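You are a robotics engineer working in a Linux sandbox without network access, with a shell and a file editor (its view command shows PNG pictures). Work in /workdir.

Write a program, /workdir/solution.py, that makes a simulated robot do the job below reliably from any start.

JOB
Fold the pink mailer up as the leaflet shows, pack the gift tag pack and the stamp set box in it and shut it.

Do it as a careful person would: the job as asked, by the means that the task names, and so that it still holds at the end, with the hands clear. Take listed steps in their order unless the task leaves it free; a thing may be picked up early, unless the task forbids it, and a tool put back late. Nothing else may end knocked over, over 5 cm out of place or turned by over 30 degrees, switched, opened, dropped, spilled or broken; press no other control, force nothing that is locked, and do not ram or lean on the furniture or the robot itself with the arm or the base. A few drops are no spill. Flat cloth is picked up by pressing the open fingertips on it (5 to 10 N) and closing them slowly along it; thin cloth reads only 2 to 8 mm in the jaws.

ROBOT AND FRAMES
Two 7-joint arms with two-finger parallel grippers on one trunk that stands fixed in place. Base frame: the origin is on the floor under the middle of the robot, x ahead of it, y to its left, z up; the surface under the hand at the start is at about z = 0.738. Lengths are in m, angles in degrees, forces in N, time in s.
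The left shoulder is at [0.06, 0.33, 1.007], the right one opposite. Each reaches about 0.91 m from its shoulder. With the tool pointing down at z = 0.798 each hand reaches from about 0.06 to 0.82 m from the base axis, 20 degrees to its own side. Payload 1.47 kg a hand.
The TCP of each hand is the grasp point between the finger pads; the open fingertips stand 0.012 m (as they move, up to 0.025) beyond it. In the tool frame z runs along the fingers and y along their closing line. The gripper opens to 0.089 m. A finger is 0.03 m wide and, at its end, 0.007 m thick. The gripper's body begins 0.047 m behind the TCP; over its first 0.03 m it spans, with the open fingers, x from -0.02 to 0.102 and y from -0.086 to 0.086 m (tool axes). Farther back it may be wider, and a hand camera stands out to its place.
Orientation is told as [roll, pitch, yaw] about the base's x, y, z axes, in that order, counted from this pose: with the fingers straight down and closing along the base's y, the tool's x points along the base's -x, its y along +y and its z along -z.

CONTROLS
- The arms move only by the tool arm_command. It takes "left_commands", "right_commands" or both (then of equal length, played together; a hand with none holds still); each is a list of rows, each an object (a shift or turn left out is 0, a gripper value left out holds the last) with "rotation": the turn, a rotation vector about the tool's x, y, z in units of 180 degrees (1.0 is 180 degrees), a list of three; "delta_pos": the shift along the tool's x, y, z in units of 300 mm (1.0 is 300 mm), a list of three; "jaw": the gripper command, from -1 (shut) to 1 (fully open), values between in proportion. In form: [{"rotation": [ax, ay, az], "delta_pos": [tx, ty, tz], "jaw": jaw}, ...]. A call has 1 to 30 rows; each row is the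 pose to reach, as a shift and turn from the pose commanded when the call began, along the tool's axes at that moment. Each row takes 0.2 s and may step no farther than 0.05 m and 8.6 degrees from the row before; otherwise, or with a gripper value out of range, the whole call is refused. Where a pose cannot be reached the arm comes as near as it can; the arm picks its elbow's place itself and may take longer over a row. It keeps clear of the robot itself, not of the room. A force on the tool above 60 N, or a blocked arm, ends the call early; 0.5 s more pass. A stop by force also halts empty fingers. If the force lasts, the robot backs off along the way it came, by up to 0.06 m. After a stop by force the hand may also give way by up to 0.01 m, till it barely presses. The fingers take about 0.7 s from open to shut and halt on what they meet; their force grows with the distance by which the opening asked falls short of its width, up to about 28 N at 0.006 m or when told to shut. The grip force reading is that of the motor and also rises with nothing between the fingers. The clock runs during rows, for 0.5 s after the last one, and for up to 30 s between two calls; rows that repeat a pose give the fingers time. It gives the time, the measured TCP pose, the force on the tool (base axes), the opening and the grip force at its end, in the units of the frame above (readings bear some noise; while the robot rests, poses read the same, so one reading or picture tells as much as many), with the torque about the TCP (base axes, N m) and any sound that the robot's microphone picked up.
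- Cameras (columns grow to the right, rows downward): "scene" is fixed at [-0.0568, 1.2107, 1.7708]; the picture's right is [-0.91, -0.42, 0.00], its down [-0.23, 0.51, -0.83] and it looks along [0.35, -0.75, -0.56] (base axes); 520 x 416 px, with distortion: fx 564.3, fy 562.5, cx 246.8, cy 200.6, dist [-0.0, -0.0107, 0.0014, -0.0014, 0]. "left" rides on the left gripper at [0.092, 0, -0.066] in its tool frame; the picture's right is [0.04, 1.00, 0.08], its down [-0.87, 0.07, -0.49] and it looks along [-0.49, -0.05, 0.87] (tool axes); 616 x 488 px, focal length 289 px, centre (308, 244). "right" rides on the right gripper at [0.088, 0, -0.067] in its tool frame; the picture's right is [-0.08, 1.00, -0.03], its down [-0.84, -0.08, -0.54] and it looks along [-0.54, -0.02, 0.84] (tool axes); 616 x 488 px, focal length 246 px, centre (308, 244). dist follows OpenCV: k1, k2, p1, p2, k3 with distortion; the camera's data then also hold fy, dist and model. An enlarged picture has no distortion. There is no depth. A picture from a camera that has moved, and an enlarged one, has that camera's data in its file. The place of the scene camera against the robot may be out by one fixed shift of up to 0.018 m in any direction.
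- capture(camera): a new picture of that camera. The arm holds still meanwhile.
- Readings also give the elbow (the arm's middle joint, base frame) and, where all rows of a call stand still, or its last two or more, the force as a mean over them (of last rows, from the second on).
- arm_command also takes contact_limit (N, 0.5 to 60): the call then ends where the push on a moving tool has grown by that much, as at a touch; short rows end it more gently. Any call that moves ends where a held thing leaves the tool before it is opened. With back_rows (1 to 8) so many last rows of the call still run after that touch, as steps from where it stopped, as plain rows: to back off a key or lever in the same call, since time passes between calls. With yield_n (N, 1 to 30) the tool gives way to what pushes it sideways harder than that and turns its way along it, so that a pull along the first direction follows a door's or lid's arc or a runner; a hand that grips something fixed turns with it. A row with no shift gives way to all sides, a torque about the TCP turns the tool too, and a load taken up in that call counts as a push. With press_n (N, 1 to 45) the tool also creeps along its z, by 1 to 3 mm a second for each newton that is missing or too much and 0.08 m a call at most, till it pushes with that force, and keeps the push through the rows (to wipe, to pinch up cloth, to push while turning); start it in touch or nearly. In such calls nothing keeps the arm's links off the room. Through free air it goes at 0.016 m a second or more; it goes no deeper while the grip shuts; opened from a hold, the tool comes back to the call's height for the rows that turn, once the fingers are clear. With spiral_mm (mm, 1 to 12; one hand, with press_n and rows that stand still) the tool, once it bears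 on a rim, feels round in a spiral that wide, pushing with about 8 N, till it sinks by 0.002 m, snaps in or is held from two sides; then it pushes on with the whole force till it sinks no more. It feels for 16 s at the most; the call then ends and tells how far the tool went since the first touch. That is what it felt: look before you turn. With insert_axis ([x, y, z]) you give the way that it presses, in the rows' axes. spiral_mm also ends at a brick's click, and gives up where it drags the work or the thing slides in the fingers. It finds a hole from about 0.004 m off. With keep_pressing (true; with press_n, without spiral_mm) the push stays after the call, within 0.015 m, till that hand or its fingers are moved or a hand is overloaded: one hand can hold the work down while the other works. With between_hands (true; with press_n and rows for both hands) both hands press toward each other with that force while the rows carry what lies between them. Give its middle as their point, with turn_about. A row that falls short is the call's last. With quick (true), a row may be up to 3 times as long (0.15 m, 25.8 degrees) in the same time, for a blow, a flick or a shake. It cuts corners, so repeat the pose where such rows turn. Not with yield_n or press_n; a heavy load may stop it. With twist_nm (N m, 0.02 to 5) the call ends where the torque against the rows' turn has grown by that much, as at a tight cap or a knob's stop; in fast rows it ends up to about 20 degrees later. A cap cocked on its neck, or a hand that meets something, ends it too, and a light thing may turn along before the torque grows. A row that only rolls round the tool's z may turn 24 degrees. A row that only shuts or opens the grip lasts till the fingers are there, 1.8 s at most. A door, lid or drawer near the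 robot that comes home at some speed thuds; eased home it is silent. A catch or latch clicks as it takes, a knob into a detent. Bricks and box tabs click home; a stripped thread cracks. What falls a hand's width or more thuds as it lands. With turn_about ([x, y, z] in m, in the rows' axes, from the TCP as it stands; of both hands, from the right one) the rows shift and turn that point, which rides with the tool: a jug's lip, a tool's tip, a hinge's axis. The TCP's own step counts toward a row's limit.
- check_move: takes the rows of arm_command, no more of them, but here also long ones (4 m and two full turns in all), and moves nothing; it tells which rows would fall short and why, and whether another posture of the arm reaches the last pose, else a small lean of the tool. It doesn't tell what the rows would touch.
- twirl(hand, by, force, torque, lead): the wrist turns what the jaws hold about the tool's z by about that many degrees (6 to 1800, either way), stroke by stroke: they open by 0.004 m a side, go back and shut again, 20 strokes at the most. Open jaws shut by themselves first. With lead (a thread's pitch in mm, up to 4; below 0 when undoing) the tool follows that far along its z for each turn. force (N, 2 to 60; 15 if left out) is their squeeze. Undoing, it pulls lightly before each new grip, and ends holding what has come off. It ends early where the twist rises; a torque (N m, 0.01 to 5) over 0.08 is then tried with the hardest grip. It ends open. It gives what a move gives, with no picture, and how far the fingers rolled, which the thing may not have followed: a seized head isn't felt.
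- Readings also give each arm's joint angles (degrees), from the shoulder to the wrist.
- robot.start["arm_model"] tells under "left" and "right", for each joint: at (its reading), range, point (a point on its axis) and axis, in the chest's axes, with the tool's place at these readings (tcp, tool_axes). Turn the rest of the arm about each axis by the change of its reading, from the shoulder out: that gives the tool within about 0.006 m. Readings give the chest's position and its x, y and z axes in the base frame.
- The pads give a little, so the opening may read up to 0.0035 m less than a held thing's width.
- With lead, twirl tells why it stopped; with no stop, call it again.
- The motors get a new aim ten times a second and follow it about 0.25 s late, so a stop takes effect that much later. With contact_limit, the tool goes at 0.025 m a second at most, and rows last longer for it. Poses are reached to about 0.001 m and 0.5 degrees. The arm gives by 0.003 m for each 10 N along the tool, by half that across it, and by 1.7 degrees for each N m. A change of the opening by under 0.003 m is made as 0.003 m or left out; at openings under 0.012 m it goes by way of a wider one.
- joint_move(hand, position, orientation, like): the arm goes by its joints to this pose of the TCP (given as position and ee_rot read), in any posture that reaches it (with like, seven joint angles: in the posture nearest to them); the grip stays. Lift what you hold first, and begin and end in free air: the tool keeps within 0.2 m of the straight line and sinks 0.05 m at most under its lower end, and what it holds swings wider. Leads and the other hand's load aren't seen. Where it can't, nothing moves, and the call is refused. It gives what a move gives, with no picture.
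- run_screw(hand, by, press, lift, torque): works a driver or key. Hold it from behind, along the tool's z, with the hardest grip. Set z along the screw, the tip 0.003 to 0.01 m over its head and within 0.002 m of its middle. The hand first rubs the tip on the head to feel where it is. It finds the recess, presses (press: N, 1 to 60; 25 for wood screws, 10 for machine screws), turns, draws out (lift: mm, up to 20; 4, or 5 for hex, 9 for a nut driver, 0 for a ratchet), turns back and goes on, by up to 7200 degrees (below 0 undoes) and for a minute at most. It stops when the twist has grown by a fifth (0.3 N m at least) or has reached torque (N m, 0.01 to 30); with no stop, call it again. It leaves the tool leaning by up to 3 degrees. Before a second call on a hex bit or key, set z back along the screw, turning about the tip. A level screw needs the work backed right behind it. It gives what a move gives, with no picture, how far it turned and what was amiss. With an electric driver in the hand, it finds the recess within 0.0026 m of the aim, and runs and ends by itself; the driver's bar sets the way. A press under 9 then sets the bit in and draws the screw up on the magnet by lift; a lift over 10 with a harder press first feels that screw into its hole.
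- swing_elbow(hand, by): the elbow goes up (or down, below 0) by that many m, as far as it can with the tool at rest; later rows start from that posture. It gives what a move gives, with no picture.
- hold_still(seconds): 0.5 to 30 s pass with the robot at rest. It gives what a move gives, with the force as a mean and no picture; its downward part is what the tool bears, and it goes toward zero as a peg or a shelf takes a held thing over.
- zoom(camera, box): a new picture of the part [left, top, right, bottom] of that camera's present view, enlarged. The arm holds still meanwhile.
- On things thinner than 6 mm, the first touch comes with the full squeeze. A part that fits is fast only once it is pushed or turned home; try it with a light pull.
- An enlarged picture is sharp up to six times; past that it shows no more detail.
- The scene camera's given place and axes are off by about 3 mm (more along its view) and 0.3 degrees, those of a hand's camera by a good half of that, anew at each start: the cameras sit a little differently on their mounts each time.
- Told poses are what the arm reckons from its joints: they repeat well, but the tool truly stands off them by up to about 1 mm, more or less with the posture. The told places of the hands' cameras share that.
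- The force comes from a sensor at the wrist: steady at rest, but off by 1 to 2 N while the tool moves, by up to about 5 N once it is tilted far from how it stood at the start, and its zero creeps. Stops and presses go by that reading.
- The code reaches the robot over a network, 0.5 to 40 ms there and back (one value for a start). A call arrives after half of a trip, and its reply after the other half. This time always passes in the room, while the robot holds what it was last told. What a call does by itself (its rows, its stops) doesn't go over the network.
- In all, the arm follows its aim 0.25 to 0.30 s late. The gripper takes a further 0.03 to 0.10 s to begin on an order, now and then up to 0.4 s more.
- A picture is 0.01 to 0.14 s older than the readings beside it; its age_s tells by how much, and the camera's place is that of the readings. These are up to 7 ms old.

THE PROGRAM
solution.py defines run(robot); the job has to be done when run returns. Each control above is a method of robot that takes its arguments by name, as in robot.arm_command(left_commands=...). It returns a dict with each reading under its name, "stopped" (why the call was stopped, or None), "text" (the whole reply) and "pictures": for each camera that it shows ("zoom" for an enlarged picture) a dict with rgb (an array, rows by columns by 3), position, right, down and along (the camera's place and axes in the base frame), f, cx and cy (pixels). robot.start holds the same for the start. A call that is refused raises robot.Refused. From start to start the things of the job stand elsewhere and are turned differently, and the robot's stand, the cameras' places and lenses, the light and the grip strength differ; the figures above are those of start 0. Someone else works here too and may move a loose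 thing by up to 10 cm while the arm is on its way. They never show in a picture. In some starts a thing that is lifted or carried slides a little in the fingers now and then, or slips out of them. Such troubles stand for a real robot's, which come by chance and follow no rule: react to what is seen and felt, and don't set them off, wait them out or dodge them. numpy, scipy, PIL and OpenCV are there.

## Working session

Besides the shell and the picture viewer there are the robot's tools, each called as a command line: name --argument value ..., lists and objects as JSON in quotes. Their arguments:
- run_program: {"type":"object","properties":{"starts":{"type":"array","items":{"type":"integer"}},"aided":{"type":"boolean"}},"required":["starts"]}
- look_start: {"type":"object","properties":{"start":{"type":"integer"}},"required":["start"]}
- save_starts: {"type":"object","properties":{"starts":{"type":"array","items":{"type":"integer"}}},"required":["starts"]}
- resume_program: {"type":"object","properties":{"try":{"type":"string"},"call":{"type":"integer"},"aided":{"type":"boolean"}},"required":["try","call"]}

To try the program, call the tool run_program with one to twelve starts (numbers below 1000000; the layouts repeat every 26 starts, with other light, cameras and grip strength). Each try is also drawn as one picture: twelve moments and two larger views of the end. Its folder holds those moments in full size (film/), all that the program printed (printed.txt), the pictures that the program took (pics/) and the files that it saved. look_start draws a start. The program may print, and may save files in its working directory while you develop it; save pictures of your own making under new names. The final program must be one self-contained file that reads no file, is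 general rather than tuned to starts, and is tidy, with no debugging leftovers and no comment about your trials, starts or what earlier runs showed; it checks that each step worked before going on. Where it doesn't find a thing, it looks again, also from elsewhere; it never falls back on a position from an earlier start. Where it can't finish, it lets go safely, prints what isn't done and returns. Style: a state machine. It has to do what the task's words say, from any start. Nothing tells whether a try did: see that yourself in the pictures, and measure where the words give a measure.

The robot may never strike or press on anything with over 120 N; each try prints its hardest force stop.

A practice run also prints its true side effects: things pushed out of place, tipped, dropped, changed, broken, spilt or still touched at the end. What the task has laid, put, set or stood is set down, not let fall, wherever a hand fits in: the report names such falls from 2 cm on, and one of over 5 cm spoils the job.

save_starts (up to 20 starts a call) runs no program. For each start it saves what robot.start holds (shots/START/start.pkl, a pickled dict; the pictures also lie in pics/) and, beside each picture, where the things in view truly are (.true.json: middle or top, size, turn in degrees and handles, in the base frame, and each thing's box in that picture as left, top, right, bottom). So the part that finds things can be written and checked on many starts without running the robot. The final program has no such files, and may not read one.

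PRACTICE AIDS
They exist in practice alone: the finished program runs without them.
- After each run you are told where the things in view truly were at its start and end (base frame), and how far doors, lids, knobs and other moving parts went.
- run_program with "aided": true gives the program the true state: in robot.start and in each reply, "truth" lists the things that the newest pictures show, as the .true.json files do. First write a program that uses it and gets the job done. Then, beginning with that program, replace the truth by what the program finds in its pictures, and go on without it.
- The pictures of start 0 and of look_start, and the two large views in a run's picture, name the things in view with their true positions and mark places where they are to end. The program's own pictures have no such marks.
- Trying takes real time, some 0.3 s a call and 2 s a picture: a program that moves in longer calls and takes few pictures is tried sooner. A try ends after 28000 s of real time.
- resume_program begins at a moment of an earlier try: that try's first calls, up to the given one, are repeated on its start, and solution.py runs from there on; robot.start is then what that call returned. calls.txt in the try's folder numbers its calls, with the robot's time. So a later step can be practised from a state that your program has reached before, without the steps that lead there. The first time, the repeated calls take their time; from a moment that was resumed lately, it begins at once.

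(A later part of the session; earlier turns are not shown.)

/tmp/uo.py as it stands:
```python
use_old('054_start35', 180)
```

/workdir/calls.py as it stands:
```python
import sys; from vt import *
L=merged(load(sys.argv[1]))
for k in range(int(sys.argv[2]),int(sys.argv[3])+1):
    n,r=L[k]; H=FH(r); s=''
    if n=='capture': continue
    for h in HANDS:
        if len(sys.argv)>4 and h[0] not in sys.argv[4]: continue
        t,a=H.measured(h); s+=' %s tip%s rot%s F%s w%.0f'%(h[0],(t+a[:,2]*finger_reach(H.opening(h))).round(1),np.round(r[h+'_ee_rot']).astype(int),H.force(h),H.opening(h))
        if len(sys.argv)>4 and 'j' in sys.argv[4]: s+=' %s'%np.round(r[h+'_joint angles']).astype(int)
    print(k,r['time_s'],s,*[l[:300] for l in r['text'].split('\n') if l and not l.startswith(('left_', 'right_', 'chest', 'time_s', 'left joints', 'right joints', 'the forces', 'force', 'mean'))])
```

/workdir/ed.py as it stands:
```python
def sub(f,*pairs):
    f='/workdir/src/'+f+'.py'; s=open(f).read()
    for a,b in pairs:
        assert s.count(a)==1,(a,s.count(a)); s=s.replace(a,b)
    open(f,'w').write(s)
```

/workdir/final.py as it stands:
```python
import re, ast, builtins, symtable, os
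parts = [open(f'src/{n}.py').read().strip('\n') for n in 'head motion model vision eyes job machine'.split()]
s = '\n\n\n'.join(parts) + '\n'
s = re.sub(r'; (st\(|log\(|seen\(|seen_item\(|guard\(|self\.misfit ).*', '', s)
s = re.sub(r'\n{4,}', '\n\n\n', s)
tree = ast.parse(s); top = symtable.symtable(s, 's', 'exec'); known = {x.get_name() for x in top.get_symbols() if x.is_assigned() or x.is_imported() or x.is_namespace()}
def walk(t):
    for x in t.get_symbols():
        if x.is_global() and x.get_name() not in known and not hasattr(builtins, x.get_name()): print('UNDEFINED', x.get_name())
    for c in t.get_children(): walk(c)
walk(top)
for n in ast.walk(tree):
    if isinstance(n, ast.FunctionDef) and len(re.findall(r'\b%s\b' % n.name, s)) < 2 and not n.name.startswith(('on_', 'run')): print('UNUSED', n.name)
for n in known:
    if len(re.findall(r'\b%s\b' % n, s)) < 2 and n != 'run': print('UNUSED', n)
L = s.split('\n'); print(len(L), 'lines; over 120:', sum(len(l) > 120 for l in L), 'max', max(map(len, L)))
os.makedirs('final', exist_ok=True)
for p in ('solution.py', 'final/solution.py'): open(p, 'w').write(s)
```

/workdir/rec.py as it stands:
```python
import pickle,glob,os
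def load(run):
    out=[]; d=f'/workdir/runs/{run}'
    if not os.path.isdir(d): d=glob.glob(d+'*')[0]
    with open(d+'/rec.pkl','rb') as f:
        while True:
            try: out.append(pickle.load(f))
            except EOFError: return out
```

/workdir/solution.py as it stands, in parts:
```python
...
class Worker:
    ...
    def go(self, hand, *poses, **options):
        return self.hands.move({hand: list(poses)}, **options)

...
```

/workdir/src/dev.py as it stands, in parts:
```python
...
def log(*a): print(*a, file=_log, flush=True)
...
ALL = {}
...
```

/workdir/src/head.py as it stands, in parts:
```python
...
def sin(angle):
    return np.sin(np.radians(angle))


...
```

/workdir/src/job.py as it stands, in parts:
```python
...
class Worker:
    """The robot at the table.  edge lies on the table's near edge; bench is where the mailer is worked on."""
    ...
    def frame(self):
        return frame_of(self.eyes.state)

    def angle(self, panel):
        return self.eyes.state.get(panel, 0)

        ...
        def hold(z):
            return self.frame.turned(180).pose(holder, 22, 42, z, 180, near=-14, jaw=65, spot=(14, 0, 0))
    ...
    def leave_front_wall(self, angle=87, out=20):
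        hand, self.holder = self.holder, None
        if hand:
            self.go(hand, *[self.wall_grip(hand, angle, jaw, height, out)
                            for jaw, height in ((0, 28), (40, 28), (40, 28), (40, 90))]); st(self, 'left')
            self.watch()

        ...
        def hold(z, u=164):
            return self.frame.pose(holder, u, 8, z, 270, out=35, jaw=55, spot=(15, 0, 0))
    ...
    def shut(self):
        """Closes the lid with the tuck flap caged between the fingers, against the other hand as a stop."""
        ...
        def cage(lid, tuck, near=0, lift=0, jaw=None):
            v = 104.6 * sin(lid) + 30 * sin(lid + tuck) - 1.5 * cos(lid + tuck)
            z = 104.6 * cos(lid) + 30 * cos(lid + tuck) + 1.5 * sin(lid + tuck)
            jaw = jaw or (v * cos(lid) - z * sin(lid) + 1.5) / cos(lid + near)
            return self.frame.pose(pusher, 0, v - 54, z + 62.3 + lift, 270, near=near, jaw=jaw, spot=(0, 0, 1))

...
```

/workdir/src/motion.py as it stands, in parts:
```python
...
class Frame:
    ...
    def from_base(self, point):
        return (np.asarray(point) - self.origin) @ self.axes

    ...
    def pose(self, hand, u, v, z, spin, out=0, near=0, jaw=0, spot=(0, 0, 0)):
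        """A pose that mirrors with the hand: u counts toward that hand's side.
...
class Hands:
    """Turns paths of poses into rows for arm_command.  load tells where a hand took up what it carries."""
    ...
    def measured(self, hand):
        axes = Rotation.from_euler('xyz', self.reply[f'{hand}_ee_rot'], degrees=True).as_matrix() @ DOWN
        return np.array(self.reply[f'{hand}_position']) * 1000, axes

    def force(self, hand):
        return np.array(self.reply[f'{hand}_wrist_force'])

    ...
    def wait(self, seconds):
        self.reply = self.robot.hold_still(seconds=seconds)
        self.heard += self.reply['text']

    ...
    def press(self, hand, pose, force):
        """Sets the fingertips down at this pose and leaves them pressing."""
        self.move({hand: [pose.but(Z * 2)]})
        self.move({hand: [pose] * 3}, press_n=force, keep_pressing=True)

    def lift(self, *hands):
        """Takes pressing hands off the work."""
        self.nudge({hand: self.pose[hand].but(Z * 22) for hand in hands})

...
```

View /workdir/runs/060_start33/film.png

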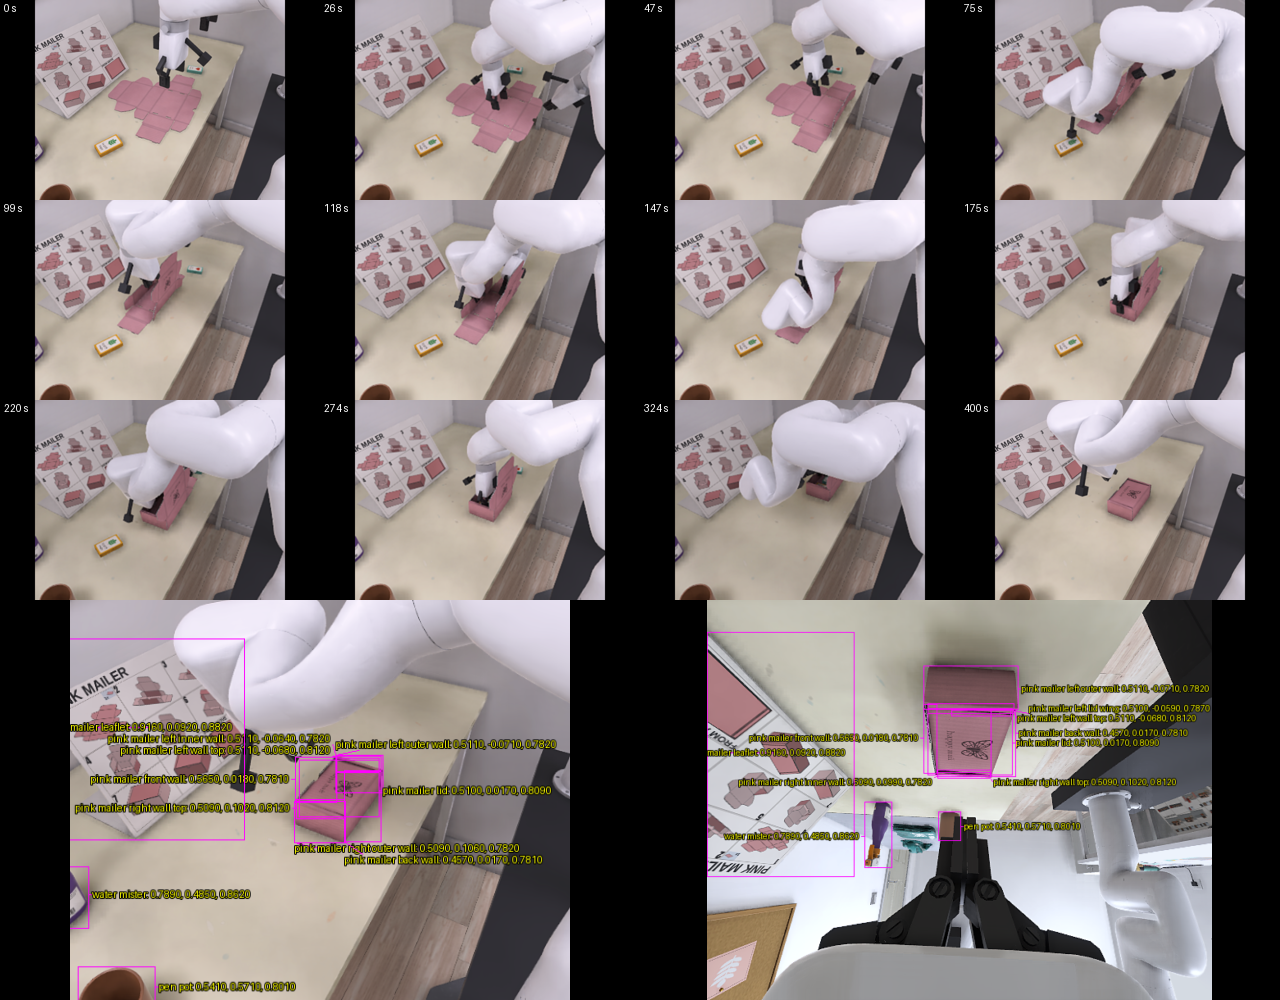

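View /workdir/runs/060_start36/film.png

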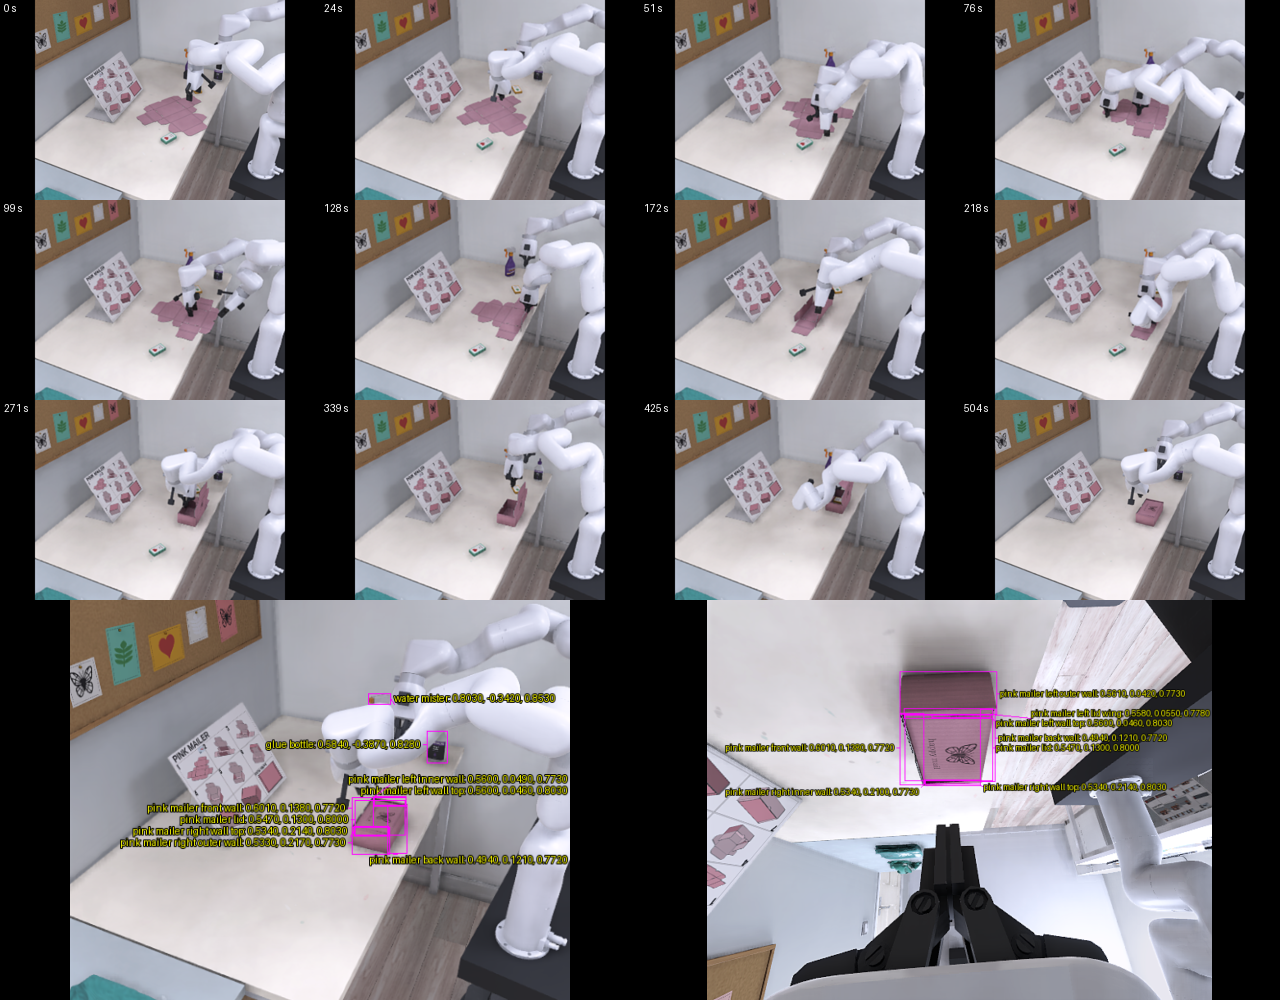

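```bash
cd /workdir && ls runs/060_start36 runs/060_start36/film && cat runs/060_start36/printed.txt
```

```text
runs/060_start36:
calls.txt
film
film.png
pics
printed.txt
solution.py

runs/060_start36/film:
00_0s.png
01_24s.png
02_51s.png
03_76s.png
04_99s.png
05_128s.png
06_172s.png
07_218s.png
08_271s.png
09_339s.png
10_425s.png
11_504s.png
While packing the items: stopped in row 6 (right hand): the held thing left the tool; the commanded pose is now the measured one
The mailer is folded, packed and shut.
```

```bash
cd /workdir && cat series.py; ls runs | tail -30; cat runs/060_start36/calls.txt | cut -c1-150 | sed -n 150,250p
```

```text
import sys; sys.path.insert(0,'/workdir')
from rec import load
L=load(sys.argv[1])
for i in range(int(sys.argv[2]),min(len(L),int(sys.argv[3]))):
    r=L[i][1]
    if isinstance(r,str): continue
    t={x['name'].replace('pink mailer ',''):x for x in r.get('truth',[])}
    print(i,r.get('time_s'),*[t.get(k,{}).get('now','-') for k in sys.argv[4].split(',')],end=' | ')
043_start2
043_start3
044_start3
045_start3
046_start0
047_start4
047_start5
047_start8
048_start4
049_start4
050_start4
051_start11
051_start12
051_start5
051_start9
052_start9
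053_start12
054_start26
054_start27
054_start28
054_start29
054_start31
054_start35
055_start31
056_start31
057_start30
058_start35
059_start35
060_start33
060_start36
150 228.0 s hold_still
151 229.2 s arm_command
152 230.4 s arm_command
153 232.4 s arm_command
154 232.4 s capture
155 234.0 s arm_command
156 234.0 s capture
157 236.1 s arm_command
158 238.5 s arm_command
159 240.5 s arm_command
160 242.3 s arm_command
161 243.5 s arm_command
162 246.1 s arm_command
163 248.5 s arm_command
164 250.5 s arm_command
165 252.9 s arm_command
166 254.3 s arm_command
167 257.1 s arm_command
168 259.1 s arm_command
169 261.8 s arm_command
170 263.1 s arm_command
171 264.9 s arm_command
172 265.7 s arm_command
173 266.9 s arm_command
174 268.1 s arm_command
175 269.3 s arm_command
176 271.3 s arm_command
177 272.7 s joint_move
178 272.7 s capture
179 275.0 s arm_command
180 276.6 s arm_command
181 277.9 s joint_move
182 278.0 s capture
183 278.0 s capture
184 279.9 s arm_command
185 279.9 s capture
186 279.9 s capture
187 282.4 s arm_command
188 283.8 s arm_command
189 283.9 s capture
190 286.0 s arm_command
191 288.5 s arm_command
192 290.5 s arm_command
193 292.3 s arm_command
194 293.5 s arm_command
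195 296.1 s arm_command
196 298.5 s arm_command
197 300.5 s arm_command
198 303.1 s arm_command
199 304.4 s arm_command
200 306.9 s arm_command
201 307.6 s arm_command
202 308.8 s arm_command
203 310.0 s arm_command
204 311.2 s arm_command
205 313.2 s arm_command
206 313.2 s capture
207 314.8 s arm_command
208 314.8 s capture
209 317.1 s arm_command
210 318.7 s arm_command
211 318.7 s capture
212 318.8 s capture
213 321.1 s arm_command
214 323.5 s arm_command
215 323.6 s capture
216 324.6 s arm_command
217 326.0 s arm_command
218 327.4 s arm_command
219 327.4 s capture
220 329.1 s arm_command
221 330.3 s arm_command
222 331.5 s arm_command
223 332.7 s arm_command
224 333.9 s arm_command
225 335.0 s arm_command
226 336.8 s arm_command
227 336.9 s capture
228 336.9 s capture
229 339.0 s arm_command
230 339.1 s capture
231 340.7 s arm_command
232 340.7 s capture
233 340.7 s capture
234 342.9 s arm_command
235 342.9 s capture
236 342.9 s capture
237 345.2 s arm_command
238 347.6 s arm_command
239 347.6 s capture
240 348.8 s arm_command
241 350.2 s arm_command
242 351.6 s arm_command
243 351.6 s capture
244 358.3 s arm_command
245 358.4 s capture
246 358.4 s capture
247 359.3 s arm_command
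248 363.9 s arm_command
249 366.2 s arm_command
250 368.4 s arm_command
```

```bash
cd /workdir && cat > /tmp/wt.py <<'E'
import sys; sys.path.insert(0,'/workdir')
from rec import load
for run in sys.argv[1:]:
    try: L=load(run)
    except Exception as e: print(run,e); continue
    print(run)
    for side in ('left','right'):
        last=None; out=[]
        for i in range(len(L)):
            r=L[i][1]
            if isinstance(r,str): continue
            t={x['name'].replace('pink mailer ',''):x for x in r.get('truth',[])}
            a=t.get(side+' wall top',{}).get('now')
            if a is not None and a>70 and (last is None or abs(a-last)>0.6):
                out.append(f"{i}:{a:.0f}"); last=a
        print('  ',side,' '.join(out))
E
python3 /tmp/wt.py 054_start26 054_start27 054_start28 054_start29 054_start35 056_start31 051_start11 047_start8 042_start6
```

```text
054_start26
   left 171:75 172:94 173:84 174:73 175:76 177:76 178:80 181:81
   right 203:75 204:99 205:76 206:77 207:80 211:84
054_start27
   left 153:76 154:95 157:77 158:79 160:81 164:87
   right 186:77 187:99 189:73 190:80 192:81 196:84
054_start28
   left 165:74 166:97 168:75 169:77 170:78 171:80 175:85
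   right 197:75 198:99 200:72 201:80 204:81
054_start29
   left 159:75 160:99 162:75 163:80 165:82 232:83
   right 127:75 128:99 130:76 131:78 132:78 133:80 137:89 138:89
054_start35
   left 156:77 157:99 158:79 160:82 164:86
   right 128:75 129:98 130:79 131:80 132:80 136:84
056_start31
   left 146:75 147:96 148:97 149:79 151:82 155:89
   right 175:75 176:99 179:74 180:78 181:79 187:85
051_start11
   left 124:76 125:93 129:70 131:79 134:80 138:88 139:87
   right 159:76 160:99 161:71 162:77 163:79 164:80 165:81 169:85
047_start8
   left 167:76 168:99 169:80
   right 139:78 140:94 141:76 143:80 146:89 147:88
042_start6
   left 150:77 151:99 152:78 154:81 157:83
   right 123:78 124:94 125:76 127:80 130:94 131:93
```

```bash
cd /workdir && cat r.sh x.sh b.sh; cat src/dev.py; cat src/shim.py; ls src; python3 calls.py 054_start28 200 208 lr
```

```text
#!/bin/bash
# r.sh TRY CALL [patch] : dev build that replays TRY's own methods up to CALL and goes on with the present ones
cd /workdir; echo "use_old('$1', $2)" > /tmp/uo.py
./mk.sh "src/head.py src/dev.py src/motion.py src/model.py src/vision.py src/eyes.py src/job.py src/machine.py src/xold.py /tmp/uo.py $3" $1 $2
#!/bin/bash
# x.sh PATCH [try call] : dev build with a patch file on top
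cd /workdir; ./mk.sh "src/head.py src/dev.py src/motion.py src/model.py src/vision.py src/eyes.py src/job.py src/machine.py $1" $2 $3
#!/bin/bash
# b.sh [try call] : dev build of the whole program
cd /workdir; ./mk.sh "src/head.py src/dev.py src/motion.py src/model.py src/vision.py src/eyes.py src/job.py src/machine.py" $@
# ---- development only
_log = open('log.txt', 'w')
def log(*a): print(*a, file=_log, flush=True)
np.set_printoptions(precision=1, suppress=True, linewidth=200)
def truth(r): return {t['name'].replace('pink mailer ', '').replace('left', 'R').replace('right', 'left').replace('R', 'right'): t for t in r.get('truth', [])}
def short(n): return ''.join(w[0] for w in n.split()) if ' ' in n else n
_seen = {}
def angles(r, full=False):
    t = truth(r); m = t.get('pink mailer'); out = []
    if m: out.append('M(%.0f %.0f %.0f) %.0f t%d' % (*np.array(m['centre']) * 1000, wrap(m['yaw'] - 90), m['tilt']))
    for k, v in sorted(t.items()):
        if 'now' in v and (abs(v['now'] - _seen.get(k, 0)) > 1.4 or full):
            _seen[k] = v['now']; out.append(f"{short(k)}={v['now']:.0f}")
    return ' '.join(out)
def st(job, tag, full=False):
    H = job.hands; s = f"#{CALL[0]} {H.reply['time_s']:.0f}s {tag}"
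    for h in HANDS:
        A = Frame([0, 0, 0], wrap(job.frame.heading, 180)).axes; F = H.force(h) @ A; e = (H.measured(h)[0] - H.pose[h].tcp) @ A
        if np.linalg.norm(F) > 1.5 or np.linalg.norm(e) > 2: s += ' %s:F(%.0f %.0f %.0f)e(%.0f %.0f %.0f)' % (h[0].upper(), *F, *e)
        if abs(H.opening(h) - H.pose[h].jaw) > 3.5: s += ' %s:w%.1f' % (h[0].upper(), H.opening(h))
    extra = [l[:150] for l in H.reply['text'].split('\n') if l and not l.startswith(('left_', 'right_', 'chest', 'time_s', 'left joints', 'right joints', 'the forces', 'force', 'mean'))]
    extra = [e for e in extra if 'as much as was asked' not in e]
    log(s, angles(TRUTH[0] or H.reply, full), *extra)
    if HOOK: HOOK[0](tag)
HOOK = []; CALL = [0]; TRUTH = [{}]



ALL = {}
def seen(job, panels=()):
    S = job.eyes.state; m = ALL.get('pink mailer'); out = ''
    if m and m['call'] > CALL[0] - 3:
        e = (np.array([S['x'], S['y'], S['z'] + 1.6]) - np.array(m['centre']) * 1000) @ job.frame.axes; dh = wrap(S['heading'] - m['yaw'] + 90)
        if abs(e).max() > 2.4 or abs(dh) > 1.4: out += ' ERR(%.0f %.0f %.0f) %.0f' % (*e, dh)
    for p in panels: out += ' %s=%.0f/%s' % (short(p), S[p], ('%.0f' % ALL[p]['now'] + '?' * (ALL[p]['call'] < CALL[0] - 2)) if p in ALL else '')
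    if job.eyes.misfit > .08: out += ' mis%.2f' % job.eyes.misfit
    if out: log('  #%d see' % CALL[0] + out)
def seen_item(job, name, item):
    t = ALL.get(name); out = 'None' if item is None else '%s' % job.frame.from_base(item.frame.origin).round()
    if t and item: out += ' err%s %.0f t%d' % (((item.frame.origin + Z * 8.5 - np.array(t['centre']) * 1000) @ job.frame.axes).round(), wrap(item.frame.heading - t['yaw'], 90), t['tilt'])
    log('  #%d %s' % (CALL[0], name[:5]), out)
def where(e):
    import traceback; return '>'.join(f.name for f in traceback.extract_tb(e.__traceback__)[2:])
def guard(job, state, visits):
    JOB[:] = [job]
    limit = dict(SURVEY=3, LINE_UP=11, FRONT_WALL=3, BACK_WALL=4, EARS=4, SIDE_WALLS=6, PACK=6, FLAPS=5, SHUT=3, DONE=1, RECOVER=3)
    n = visits[State.RECOVER, state]
    if visits[state, state] >= limit[state.name] + 3 * n or n >= 3: raise RuntimeError('guard ' + state.name)


def arms(job):
    """how far out and how low the elbows and how near to their limits the joints came"""
    for h in HANDS:
        Q = np.array([r[h + '_joint angles'] for r in REPLIES[6:]]); P = job.edge.from_base(np.array([r[h + '_elbow'] for r in REPLIES[6:]]) * 1000)
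        log('ARM', h[0], 'u%.0f z%.0f' % ((P[:, 0] * SIDE[h]).max(), P[:, 2].min()), 'j3 %.0f j4 %.0f j5 %.0f j7 %.0f' % tuple(abs(Q).max(0)[[2, 3, 4, 6]]))
REPLIES = []; JOB = []

# ---- development only: record replies, replay them up to a resumed call
import pickle as _pk, os as _os, time as _time
class _Shim:
    def __init__(self, robot, old, upto):
        self._r = robot; self.Refused = robot.Refused; self._old = []; self._n = 0
        self._f = open('rec.pkl', 'wb')
        if old:
            with open(f'/workdir/runs/{old}/rec.pkl', 'rb') as f:
                self._old = [_pk.load(f) for _ in range(upto + 1)]
        self.start = self._old.pop(0)[1] if old else robot.start
        self._put('start', self.start)
    def _put(self, name, r): _pk.dump((name, r), self._f); self._f.flush()
    def __getattr__(self, name):
        def call(**kw):
            self._n += 1; CALL[0] = self._n
            if self._old:
                n, r = self._old.pop(0)
                assert n == name, f'replay differs at call {self._n}: {n} vs {name}'
                if not self._old: log('=== RESUMED')
            else:
                try: r = getattr(self._r, name)(**kw)
                except self.Refused as e: r = str(e)
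            self._put(name, r)
            if isinstance(r, str): raise self.Refused(r)
            if 'left_elbow' in r: REPLIES.append({k: v for k, v in r.items() if 'elbow' in k or 'joint' in k})
            if 'truth' in r: TRUTH[0] = r; ALL.update({k: {**v, 'call': self._n} for k, v in truth(r).items()})
            return r
        return call
_run = run
def run(robot):
    t0 = _time.time()
    try: _run(_Shim(robot, *RESUME))
    except Exception as e:
        import traceback; log('EXC', repr(e), [f'{f.name}:{f.lineno}' for f in traceback.extract_tb(e.__traceback__)])
    finally: JOB and arms(JOB[0]); log('real time %.0f' % (_time.time() - t0))
dev.py
eyes.py
fake.py
head.py
job.py
job1.py
job2.py
job_038.py
machine.py
model.py
motion.py
r1.py
r2.py
r3.py
r4.py
r5.py
shim.py
vision.py
x.py
xa.py
xold.py
xp.py
xp2.py
xp3.py
xv.py
200 295.1  l tip[497.3 -90.6 763. ] rot[ -6  -5 169] F[-3.3  0.5  6.6] w14 r tip[ 523.2 -217.8  774.3] rot[  1 -20  78] F[2.9 0.8 2.7] w3
201 296.4  l tip[495.5 -94.5 763. ] rot[ -8  -5 169] F[-0.1  0.   0.2] w31 r tip[ 522.2 -218.3  774.3] rot[  1 -20  79] F[0.4 0.7 3.5] w3 heard: click, click
202 299.0  l tip[495.  -91.7 824.6] rot[  0  -5 169] F[0.4 0.4 0.2] w0 r tip[ 522.2 -218.3  774.2] rot[  1 -20  79] F[ 0.3 -0.1  3.1] w3
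203 299.8  l tip[495.3 -92.5 812. ] rot[  0  -5 169] F[ 0.1 -0.2  0.4] w0 r tip[ 522.2 -218.3  774.2] rot[  1 -20  79] F[ 0.4 -0.2  3.2] w3
204 300.9  l tip[495.3 -93.4 809.9] rot[  0  -5 169] F[-5.1  5.1 15. ] w0 r tip[ 522.1 -218.4  774.1] rot[  1 -20  78] F[ 0.6 -2.3  2. ] w3
205 302.1  l tip[492.9 -90.4 825.6] rot[  0  -5 169] F[-0.2  0.1  0.4] w0 r tip[ 522.1 -217.1  774. ] rot[  1 -20  79] F[-0.6  0.6  1.8] w3
206 303.4  l tip[503.7 -47.8 864.4] rot[ 10  -5 169] F[0.  0.2 0.5] w0 r tip[ 522.2 -217.6  774. ] rot[  1 -20  79] F[0.  0.5 1.5] w3
207 305.4  l tip[519.1 -31.3 974.1] rot[   0  -33 -101] F[0.1 0.5 0.3] w0 r tip[ 522.1 -217.6  773.9] rot[  1 -20  79] F[0.1 0.8 1.4] w3
```

```bash
cd /workdir && grep -n "def roll_side_wall" -A52 src/job.py
```

```text
320:    def roll_side_wall(self, pusher):
321-        """Rolls a side wall over the ears.  Returns whether its tabs clicked home and it bears a finger."""
322-        holder = OTHER[pusher]
323-
324-        def tip(u, z, out=45, jaw=0):
325-            return self.frame.pose(pusher, u, 4, z, 180, out=out, near=-5, jaw=jaw, spot=(0, 0, 1))
326-
327-        def arc(angle, radius=106, **how):
328-            return tip(88.3 + radius * cos(angle), 1.5 + radius * sin(angle), **how)
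329-
330-        def pinch(u, z):
331-            return tip(u, z, -8, 96.5 - u)
332-        self.hold(holder, 50 if self.angle(f'{holder} outer wall') > 80 else 0)
333-        self.raise_back_wall(pusher)
334-        self.hands.heard = ''
335-        panels = self.eyes.loose = [f'{pusher} {part}' for part in ('outer wall', 'wall top', 'inner wall')]
336-        if pusher in self.rolled:
337-            self.go(pusher, tip(165, 110), tip(115, 78, 36, 54), tip(60, 74, 30, 54), tip(52, 66, 24, 52)); st(self, 'level')
338-        else:
339-            tipped = self.wall_grip(holder, 88, 0).swung(self.frame.to_base([SIDE[holder] * 89, 0, 0]),
340-                                                         self.frame.axes[:, 1] * SIDE[holder] * 9)
341-            self.hands.move({holder: [tipped], pusher: [tip(234, 70, 36), tip(234, 9, 36)]}, holding=True); st(self, 'lifted')
342-            self.go(pusher, tip(196, 9), holding=True)
343-            self.hands.move({holder: [self.wall_grip(holder, 89, 0)], pusher: [arc(12), arc(20)]}, holding=True); st(self, 'lowered')
344-            self.go(pusher, arc(32), arc(45), arc(60, 100), arc(75, 98, out=42, jaw=25), arc(88, 96, out=40, jaw=50),
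345-                    tip(74, 94, 36, 54), tip(60, 82, 30, 54), tip(52, 66, 24, 54)); st(self, 'level')
346-            self.rolled.add(pusher)
347-        for _ in range(5):
348-            self.go(pusher, tip(50, 53, 16, 50), tip(48, 40, 7, 46), tip(48, 27, -3, 45), pinch(55.5, 19), pinch(61, 15), stride=8); st(self, 'down')
349-            if self.hands.force(pusher)[2] > 10:
350-                continue
351-            # The tabs jam on the floor unless the fingertip rises as it pushes them toward their slots.
352-            self.go(pusher, pinch(69, 19), *[pinch(80, 21)] * 2, stride=2.5); st(self, 'g')
353-            self.go(pusher, tip(82, 21, -8, 12), *[tip(86, z, -8, 4) for z in (21, 21, 21, 21, 21, 16, 12, 12)]); st(self, 'i')
354-            self.go(pusher, *[pinch(66, 15)] * 3); st(self, 'j')
355-            if 'click' in self.hands.heard:
356-                break
357-        self.go(pusher, tip(70, 16, 0, 30), tip(70, 80, 0, 30), tip(83, 80, 0, 0))
358-        self.hands.press(pusher, tip(83, 66, 0, 0), 18); st(self, 'pressed %.0f' % self.frame.from_base(self.hands.pose[pusher].point)[2])
359-        latched = 'click' in self.hands.heard and self.frame.from_base(self.hands.pose[pusher].point)[2] > 56
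360-        self.hands.lift(pusher)
361-        self.go(pusher, tip(83, 90, 0, 0), tip(130, 120, 10, 0))
362-        self.eyes.expect(angles=zip(panels, (90, 90, 90) if latched else (50, 52, 62)))
363-        self.eyes.expect(angles={f'{pusher} front ear': 90, f'{pusher} back ear': 90})
364-        self.eyes.loose = [] if latched else panels[:1]
365-        return latched
366-
367-    # the items
368-
369-    def inside(self, item):
370-        return (np.abs(self.frame.from_base(item.frame.origin)[:2]) < [80, 52]).all()
371-
372-    def hand_for(self, item):
```

```bash
cd /workdir && cat src/xold.py && cat > src/xq.py <<'E'
def _exp(tag):
    pass
_mv = Hands.move
def _move(self, paths, *a, **k):
    r = _mv(self, paths, *a, **k)
    if CALL[0] == 202:
        job = JOB[0]; pusher = 'left'
        def tip(u, z, out=0, jaw=0):
            return job.frame.pose(pusher, u, 4, z, 180, out=out, near=-5, jaw=jaw, spot=(0, 0, 1))
        def say(tag):
            log(tag, 'top', ALL[pusher + ' wall top']['now'], 'outer', ALL[pusher + ' outer wall']['now'], 'F', (self.force(pusher) @ job.frame.axes).round(), 'tip', job.frame.from_base(self.measured(pusher)[0] + self.measured(pusher)[1][:, 2] * 24).round(1),
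                'wall', job.frame.from_base(np.array(ALL[pusher + ' wall top']['centre']) * 1000).round(1))
        say('before')
        for u, f in ((83, 18), (81, 18), (79, 18), (77, 18), (75, 18)):
            self.press(pusher, tip(u, 66), f); say(f'u{u} f{f}')
            self.wait(2); say('  2s')
            self.lift(pusher); say('  lifted')
        raise RuntimeError('end')
    return r
Hands.move = _move
E
./r.sh 054_start28 202 src/xq.py
```

```text
def use_old(run, upto):
    """until call upto, the methods are those of that run"""
    src = open(f'/workdir/runs/{run}/solution.py').read(); import re as _re
    for cls in ('Hands', 'Eyes', 'Worker', 'Job'):
        m = _re.search(r'^class %s\b.*?(?=^\S)' % cls + '', src[src.index('class ' + cls):].replace('class ' + cls, 'class ' + cls, 1) , _re.S | _re.M)
        a = src.index('\nclass ' + cls); a = src.index('\n', a + 1); b = a + _re.search(r'\n\S', src[a:]).start()
        ns = {}; exec('class O:' + src[a:b], globals(), ns); C = globals()[cls]
        for name, old in vars(ns['O']).items():
            if callable(old) and not name.startswith('__'):
                new = vars(C).get(name, old)
                setattr(C, name, (lambda o, n: lambda *a, **k: (o if CALL[0] < upto else n)(*a, **k))(old, new))
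```

resume_program --try "054_start28" --call 202 --aided true

```text
start 28: the program ran to its end; ended at 335 s after 20 calls; force stops 0; side effects: swap box front is still touched; picture: runs/061_start28/film.png
truly, at the start (base frame, m): pink mailer middle [0.619, -0.13, 0.746], turned 112.0 degrees; gift tag pack middle [0.545, 0.209, 0.752], turned 163.0 degrees; pink mailer inside top [0.616, -0.131, 0.747], turned 112.0 degrees; stamp set box middle [0.476, -0.396, 0.753], turned -103.0 degrees; pink mailer left lid wing middle [0.502, -0.285, 0.746], turned to 0.0 degrees (shut 90.0, open 0.0); pink mailer tuck flap middle [0.391, -0.223, 0.746], turned to -0.0 degrees (shut 90.0, open 0.0); pink mailer lid middle [0.464, -0.193, 0.746], turned to -0.0 degrees (shut 90.0, open 0.0); pink mailer left back ear middle [0.584, -0.262, 0.746], turned to 0.0 degrees (shut 90.0, open 0.0); pink mailer back wall middle [0.541, -0.162, 0.746], turned to -0.0 degrees (shut 90.0, open 0.0); pink mailer right lid wing middle [0.426, -0.101, 0.746], turned to 0.0 degrees (shut 90.0, open 0.0); pink mailer right inner wall middle [0.549, 0.043, 0.746], turned to 0.0 degrees (shut 90.0, open 0.0); pink mailer left outer wall middle [0.664, -0.24, 0.746], turned to -0.0 degrees (shut 90.0, open 0.0); pink mailer right wall top middle [0.561, 0.012, 0.746], turned to 0.0 degrees (shut 90.0, open 0.0); pink mailer left wall top middle [0.677, -0.271, 0.746], turned to 0.0 degrees (shut 90.0, open 0.0); pink mailer right back ear middle [0.501, -0.061, 0.746], turned to 0.0 degrees (shut 90.0, open 0.0); pink mailer right outer wall middle [0.574, -0.019, 0.746], turned to -0.0 degrees (shut 90.0, open 0.0)
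truly, at the end (base frame, m): pink mailer middle [0.475, -0.175, 0.746], turned 79.0 degrees; gift tag pack middle [0.545, 0.209, 0.752], turned 163.0 degrees; pink mailer inside top [0.471, -0.174, 0.747], turned 79.0 degrees; stamp set box middle [0.481, -0.372, 0.753], turned -105.0 degrees; pink mailer right wall top middle [0.492, -0.091, 0.807], turned to 92.7 degrees (shut 90.0, open 0.0); pink mailer front wall middle [0.529, -0.185, 0.776], turned to 89.3 degrees (shut 90.0, open 0.0); pink mailer left front ear middle [0.489, -0.264, 0.775], turned to 89.5 degrees (shut 90.0, open 0.0); pink mailer right inner wall middle [0.491, -0.095, 0.777], turned to 86.6 degrees (shut 90.0, open 0.0); pink mailer right outer wall middle [0.492, -0.088, 0.777], turned to 89.5 degrees (shut 90.0, open 0.0); pink mailer right lid wing middle [0.442, -0.067, 0.86], turned to 1.2 degrees (shut 90.0, open 0.0); pink mailer right front ear middle [0.522, -0.097, 0.775], turned to 89.5 degrees (shut 90.0, open 0.0); pink mailer left inner wall middle [0.46, -0.255, 0.778], turned to 94.5 degrees (shut 90.0, open 0.0); pink mailer left wall top middle [0.459, -0.258, 0.807], turned to 84.8 degrees (shut 90.0, open 0.0); pink mailer right back ear middle [0.462, -0.085, 0.775], turned to 89.5 degrees (shut 90.0, open 0.0); pink mailer left outer wall middle [0.458, -0.262, 0.777], turned to 89.6 degrees (shut 90.0, open 0.0); pink mailer lid middle [0.423, -0.164, 0.859], turned to 1.2 degrees (shut 90.0, open 0.0)
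truly, parts that move: pink mailer left lid wing turns from 90 (shut) to 0 (open) degrees: 0 at the start, 0 to 1.3 on the way, 1.3 at the end; pink mailer tuck flap turns from 90 (shut) to 0 (open) degrees: -0 at the start, -0 to 3.4 on the way, 1.1 at the end; pink mailer lid turns from 90 (shut) to 0 (open) degrees: -0 at the start, -0 to 11.2 on the way, 1.2 at the end; pink mailer left back ear turns from 90 (shut) to 0 (open) degrees: 0 at the start, -29.7 to 148.7 on the way, 89.5 at the end; pink mailer back wall turns from 90 (shut) to 0 (open) degrees: -0 at the start, -0 to 148.8 on the way, 89.3 at the end; pink mailer right lid wing turns from 90 (shut) to 0 (open) degrees: 0 at the start, 0 to 1.3 on the way, 1.2 at the end; pink mailer right inner wall turns from 90 (shut) to 0 (open) degrees: 0 at the start, 0 to 107.9 on the way, 86.6 at the end; pink mailer left outer wall turns from 90 (shut) to 0 (open) degrees: -0 at the start, -0 to 90.4 on the way, 89.6 at the end
```

```bash
cd /workdir && tail -22 runs/061_start28/log.txt
```

```text
#201 296s j L:F(0 -0 0)e(-1 1 1) R:F(-1 0 3)e(1 0 1) M(476 -175 746) -11 t0 liw=99 lwt=80 heard: click, click
=== RESUMED
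before top 80.5 outer 89.6 F [-0.  0.  0.] tip [-85.3   4.   80.2] wall [-84.4   1.1  63.6]
u83 f18 top 86.7 outer 90.4 F [-5. -7. 17.] tip [-81.1   4.8  65.1] wall [-83.6   2.2  62.6]
  2s top 87.7 outer 90.4 F [-4. -7. 18.] tip [-81.1   4.9  64.8] wall [-83.6   2.2  62.6]
  lifted top 87.0 outer 89.5 F [-0. -0.  0.] tip [-84.2   1.5  79.5] wall [-85.4   0.9  62.6]
u81 f18 top 92.4 outer 90.4 F [-3. -5. 17.] tip [-79.3   4.8  64.3] wall [-84.4   1.1  62.6]
  2s top 93.9 outer 90.4 F [-3. -6. 19.] tip [-79.4   5.   64.1] wall [-84.6   2.   62.6]
  lifted top 92.8 outer 89.6 F [0. 0. 0.] tip [-81.6   1.3  78. ] wall [-85.4   0.9  62.6]
u79 f18 top 93.9 outer 90.4 F [-5. -7. 18.] tip [-78.    4.8  63.5] wall [-84.4   1.1  62.6]
  2s top 93.9 outer 90.4 F [-3. -5. 18.] tip [-78.    4.9  63.5] wall [-84.4   1.1  62.6]
  lifted top 92.8 outer 89.5 F [0. 0. 0.] tip [-80.5   1.8  78. ] wall [-85.4   0.9  62.6]
u77 f18 top 92.8 outer 90.4 F [-2. -4. 13.] tip [-75.8   4.2  61.5] wall [-84.4   1.1  62.6]
  2s top 93.9 outer 90.4 F [-3. -5. 17.] tip [-75.4   4.6  60.7] wall [-84.4   1.1  62.6]
  lifted top 92.7 outer 89.5 F [-0. -0.  0.] tip [-77.7   1.4  73.3] wall [-85.4   0.9  62.6]
u75 f18 top 93.0 outer 89.6 F [-0. -2.  9.] tip [-73.5   2.8  56.2] wall [-85.4   0.9  62.6]
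  2s top 93.0 outer 90.4 F [-2. -6. 18.] tip [-72.7   2.8  56.1] wall [-85.4   0.9  62.6]
  lifted top 92.7 outer 89.5 F [-0. -0.  0.] tip [-74.7   1.3  69.4] wall [-85.4   0.9  62.6]
EXC RuntimeError('end') ['run:1480', 'run:1405', '<lambda>:1426', 'on_side_walls:57', '<lambda>:1426', 'roll_side_wall:340', '<lambda>:1426', 'go:29', '_move:1445']
ARM l u399 z343 j3 46 j4 150 j5 94 j7 135
ARM r u326 z491 j3 32 j4 163 j5 85 j7 108
real time 72
```

```bash
cd /workdir && python3 - <<'E'
from ed import sub
sub('job',("tip(70, 80, 0, 30), tip(83, 80, 0, 0))","tip(70, 80, 0, 30), tip(81, 80, 0, 0))"),("tip(83, 66, 0, 0), 18)","tip(81, 66, 0, 0), 18)"),("self.go(pusher, tip(83, 90, 0, 0)","self.go(pusher, tip(81, 90, 0, 0)"))
E
python3 final.py; awk 'length>120{print NR": "$0}' solution.py
```

```text
UNDEFINED z
UNDEFINED jaw
UNDEFINED near
1360 lines; over 120: 13 max 131
244:         self.reply = self.robot.arm_command(**{f'{hand}_commands': [self.row(hand, goal)] * 3 for hand, goal in goals.items()})
293:     return {name: (parent, np.array([(u, v, BOARD / 2) for u, v in outline])) for name, (parent, outline) in panels.items()}
426:             cv2.fillConvexPoly(canvas, np.array([face[i - 1], face[i], back[i], back[i - 1]]), 0 if cut else 255, shift=4)
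563:         return self.frame.to_base(grid([-0.5, 0.5], [-0.5, 0.5], [0, 1]).reshape(-1, 3) * [self.width, self.length, ITEM_HEIGHT])
624:         return [View(self.robot.capture(camera=hand)['pictures'][hand], self.cameras[hand], self.hands) for hand in hands]
664:             state = fit(views, state, {**spreads, **dict.fromkeys(self.loose, 6)}, (0.25, 0.5, 1) if self.loose else (1,))
849:         frames = [about_hub(start + (end - start) * share, self.frame.heading + turn * share) for share in np.linspace(0, 1, 5)]
889:         self.hands.travel({pusher: [tip(-128, 170, 20), tip(-128, 70)], holder: [self.hands.pose[holder], *[hold(40)] * 3]})
927:         frames = [about_hub(self.edge.to_base([0, TURN_DEPTH, 0]), part) for part in np.linspace(heading, self.edge.heading, 24)]
934:         """The push begins under the tuck flap.  It draws in only once the lid is steep, or the lid's crease would give."""
944:                        np.interp(angle, [30, 65, 100, 130], [33, 50, 50, 26]), np.interp(angle, [70, 115], [sidelong, 0]))
969:         self.hands.move({hand: [self.wall_grip(hand, 88, 0)], OTHER[hand]: [self.lookout(OTHER[hand])] * 3}, holding=True)
1022:             self.go(pusher, tip(50, 53, 16, 50), tip(48, 40, 7, 46), tip(48, 27, -3, 45), pinch(55.5, 19), pinch(61, 15), stride=8)
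```

```bash
cd /workdir && grep -n "def shut" -A42 src/job.py; grep -n "shut\|cage\|behind\|c[0-9]" runs/054_start28/log.txt | tail -20; tail -16 runs/054_start28/log.txt
```

```text
490:    def shut(self):
491-        """Closes the lid with the tuck flap caged between the fingers, against the other hand as a stop."""
492-        pusher, holder = self.nearer_first(self.bench.origin)
493-        self.hold(self.holder or pusher)
494-        self.leave_front_wall()
495-
496-        def behind(u, v, z):
497-            place = Frame(self.frame.to_base([SIDE[holder] * u, v, 0]), self.frame.heading - SIDE[holder] * 24)
498-            return place.pose(holder, 0, 0, z, 180, out=55, spot=(15.5, 0, 0))
499-
500-        def cage(lid, tuck, near=0, lift=0, jaw=None):
501-            v = 104.6 * sin(lid) + 30 * sin(lid + tuck) - 1.5 * cos(lid + tuck)
502-            z = 104.6 * cos(lid) + 30 * cos(lid + tuck) + 1.5 * sin(lid + tuck)
503-            jaw = jaw or (v * cos(lid) - z * sin(lid) + 1.5) / cos(lid + near)
504-            return self.frame.pose(pusher, 0, v - 54, z + 62.3 + lift, 270, near=near, jaw=jaw, spot=(0, 0, 1))
505-
506-        def top(v, z, jaw=75, near=-5):
507-            return self.frame.pose(pusher, 0, v, z, 270, near=near, jaw=jaw, spot=(0, 0, -1))
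508-        self.hands.travel({holder: [behind(190, -20, 170), behind(170, -90, 120), *[behind(120, -90, 60)] * 2]})
509-        self.confirm(pusher)
510-        self.go(holder, behind(0, -80, 35), behind(0, -57, 35)); st(self, 'behind')
511-        self.hands.travel({pusher: [self.lookout(pusher).but(jaw=65), *[cage(0, 60, lift=45, jaw=65)] * 2]})
512-        with self.folding({'lid': 91, 'tuck flap': 90}):
513-            self.go(pusher, cage(-2, 60, jaw=65), cage(3, 85, jaw=65), cage(10, 105, jaw=55), cage(12, 107), stride=15); st(self, 'caged')
514-            self.go(pusher, cage(20, 112), cage(32, 118), cage(45, 123, -5), stride=15); st(self, 'half')
515-            self.go(pusher, cage(58, 125, -10), stride=15); st(self, 'over')
516-            self.go(pusher, cage(69, 122, -12), stride=10); st(self, 'entered')
517-            self.go(pusher, top(-4, 76), stride=3); st(self, 'in')
518-            self.go(pusher, top(-3, 65), stride=10); st(self, 'down')
519-            self.go(pusher, top(-2, 90), top(35, 90, 0, 0)); st(self, 'up')
520-            self.hands.press(pusher, top(35, 64, 0, 0), 10); st(self, 'pressed %.0f' % self.frame.from_base(self.hands.pose[pusher].point)[2])
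521-            self.hands.lift(pusher)
522-            self.go(pusher, top(35, 130, 0, 0))
523-            self.go(holder, behind(0, -80, 35), behind(120, -90, 110))
524-
525-    # letting go
526-
527-    def let_go(self):
528-        """Puts back what is carried, opens the fingers and draws both hands back and up."""
529-        for hand, taken in list(self.hands.load.items()):
530-            if self.hands.opening(hand) > taken.jaw + 1:
531-                raised = self.hands.pose[hand].but(Z * (taken.point[2] + 80 - self.hands.pose[hand].point[2]))
532-                self.go(hand, raised, self.past_the_wing(raised, taken), taken.but(Z * 80), taken.but(Z * 25))
101:#305 441s behind M(486 -125 746) -12 t0
102:#307 446s caged R:F(1 -0 3)e(1 1 1) M(486 -125 746) -12 t0 lid=12 tf=105
#297 433s held M(486 -126 746) -11 t0
#299 435s left M(486 -125 746) -12 t0 llw=93
#305 441s behind M(486 -125 746) -12 t0
#307 446s caged R:F(1 -0 3)e(1 1 1) M(486 -125 746) -12 t0 lid=12 tf=105
#308 448s half R:F(1 3 8)e(0 3 3) M(484 -123 746) -11 t0 lid=42 tf=113
#309 449s over L:F(-1 -2 0)e(-0 0 -0) R:F(-0 2 6)e(0 2 2) M(483 -123 746) -11 t0 lid=55 tf=115
#310 450s entered L:F(0 -2 -0)e(-0 0 -0) R:F(-0 3 5)e(0 3 2) M(483 -123 746) -11 t0 lid=66 tf=112
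#311 454s in R:F(0 -2 3)e(1 -0 0) M(493 -125 746) -11 t0 lid=71 tf=103
#312 455s down R:F(0 0 5)e(0 0 0) M(493 -125 746) -11 t0 lid=86 tf=93
#313 457s up M(493 -125 746) -11 t0
#315 459s pressed 60 R:F(2 -3 8)e(0 0 0) M(493 -125 746) -11 t0 lid=91 tf=88
  #321 see lid=90/91? tf=90/88?
DONE
ARM l u399 z343 j3 46 j4 150 j5 128 j7 145
ARM r u350 z456 j3 43 j4 163 j5 106 j7 155
real time 626
```

```bash
cd /workdir && python3 - <<'E'
from ed import sub
sub('job',("""        self.hold(self.holder or pusher)
        self.leave_front_wall()

        def behind""","""        ajar = max(self.angle('lid'), 0)
        if ajar < 10:
            self.hold(self.holder or pusher)
        self.leave_front_wall()

        def behind"""),
("""            v = 104.6 * sin(lid) + 30""","""            lid += ajar * (1 - lid / 69)
            v = 104.6 * sin(lid) + 30"""))
E
cat > src/xq.py <<'E'
import inspect as _in
_shut = Worker.shut
_src = open('/workdir/src/job.py').read()
_a = _src.index('    def shut(self)'); _b = _src.index('    # letting go')
_ns = {}
exec('class O:\n' + _src[_a:_b].replace('cage(32, 118), cage(45, 123, -5)', 'cage(32, 108), cage(45, 105, -5)').replace('cage(58, 125, -10)', 'cage(58, 100, -10)').replace('cage(69, 122, -12)', 'cage(69, 92, -12)'), globals(), _ns)
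_N = [0]
def _first(self):
    _N[0] += 1
    return (_ns['O'].shut if _N[0] == 1 else _shut)(self)
Worker.shut = _first
E
./r.sh 054_start28 305 src/xq.py
```

```text
(no output)
```

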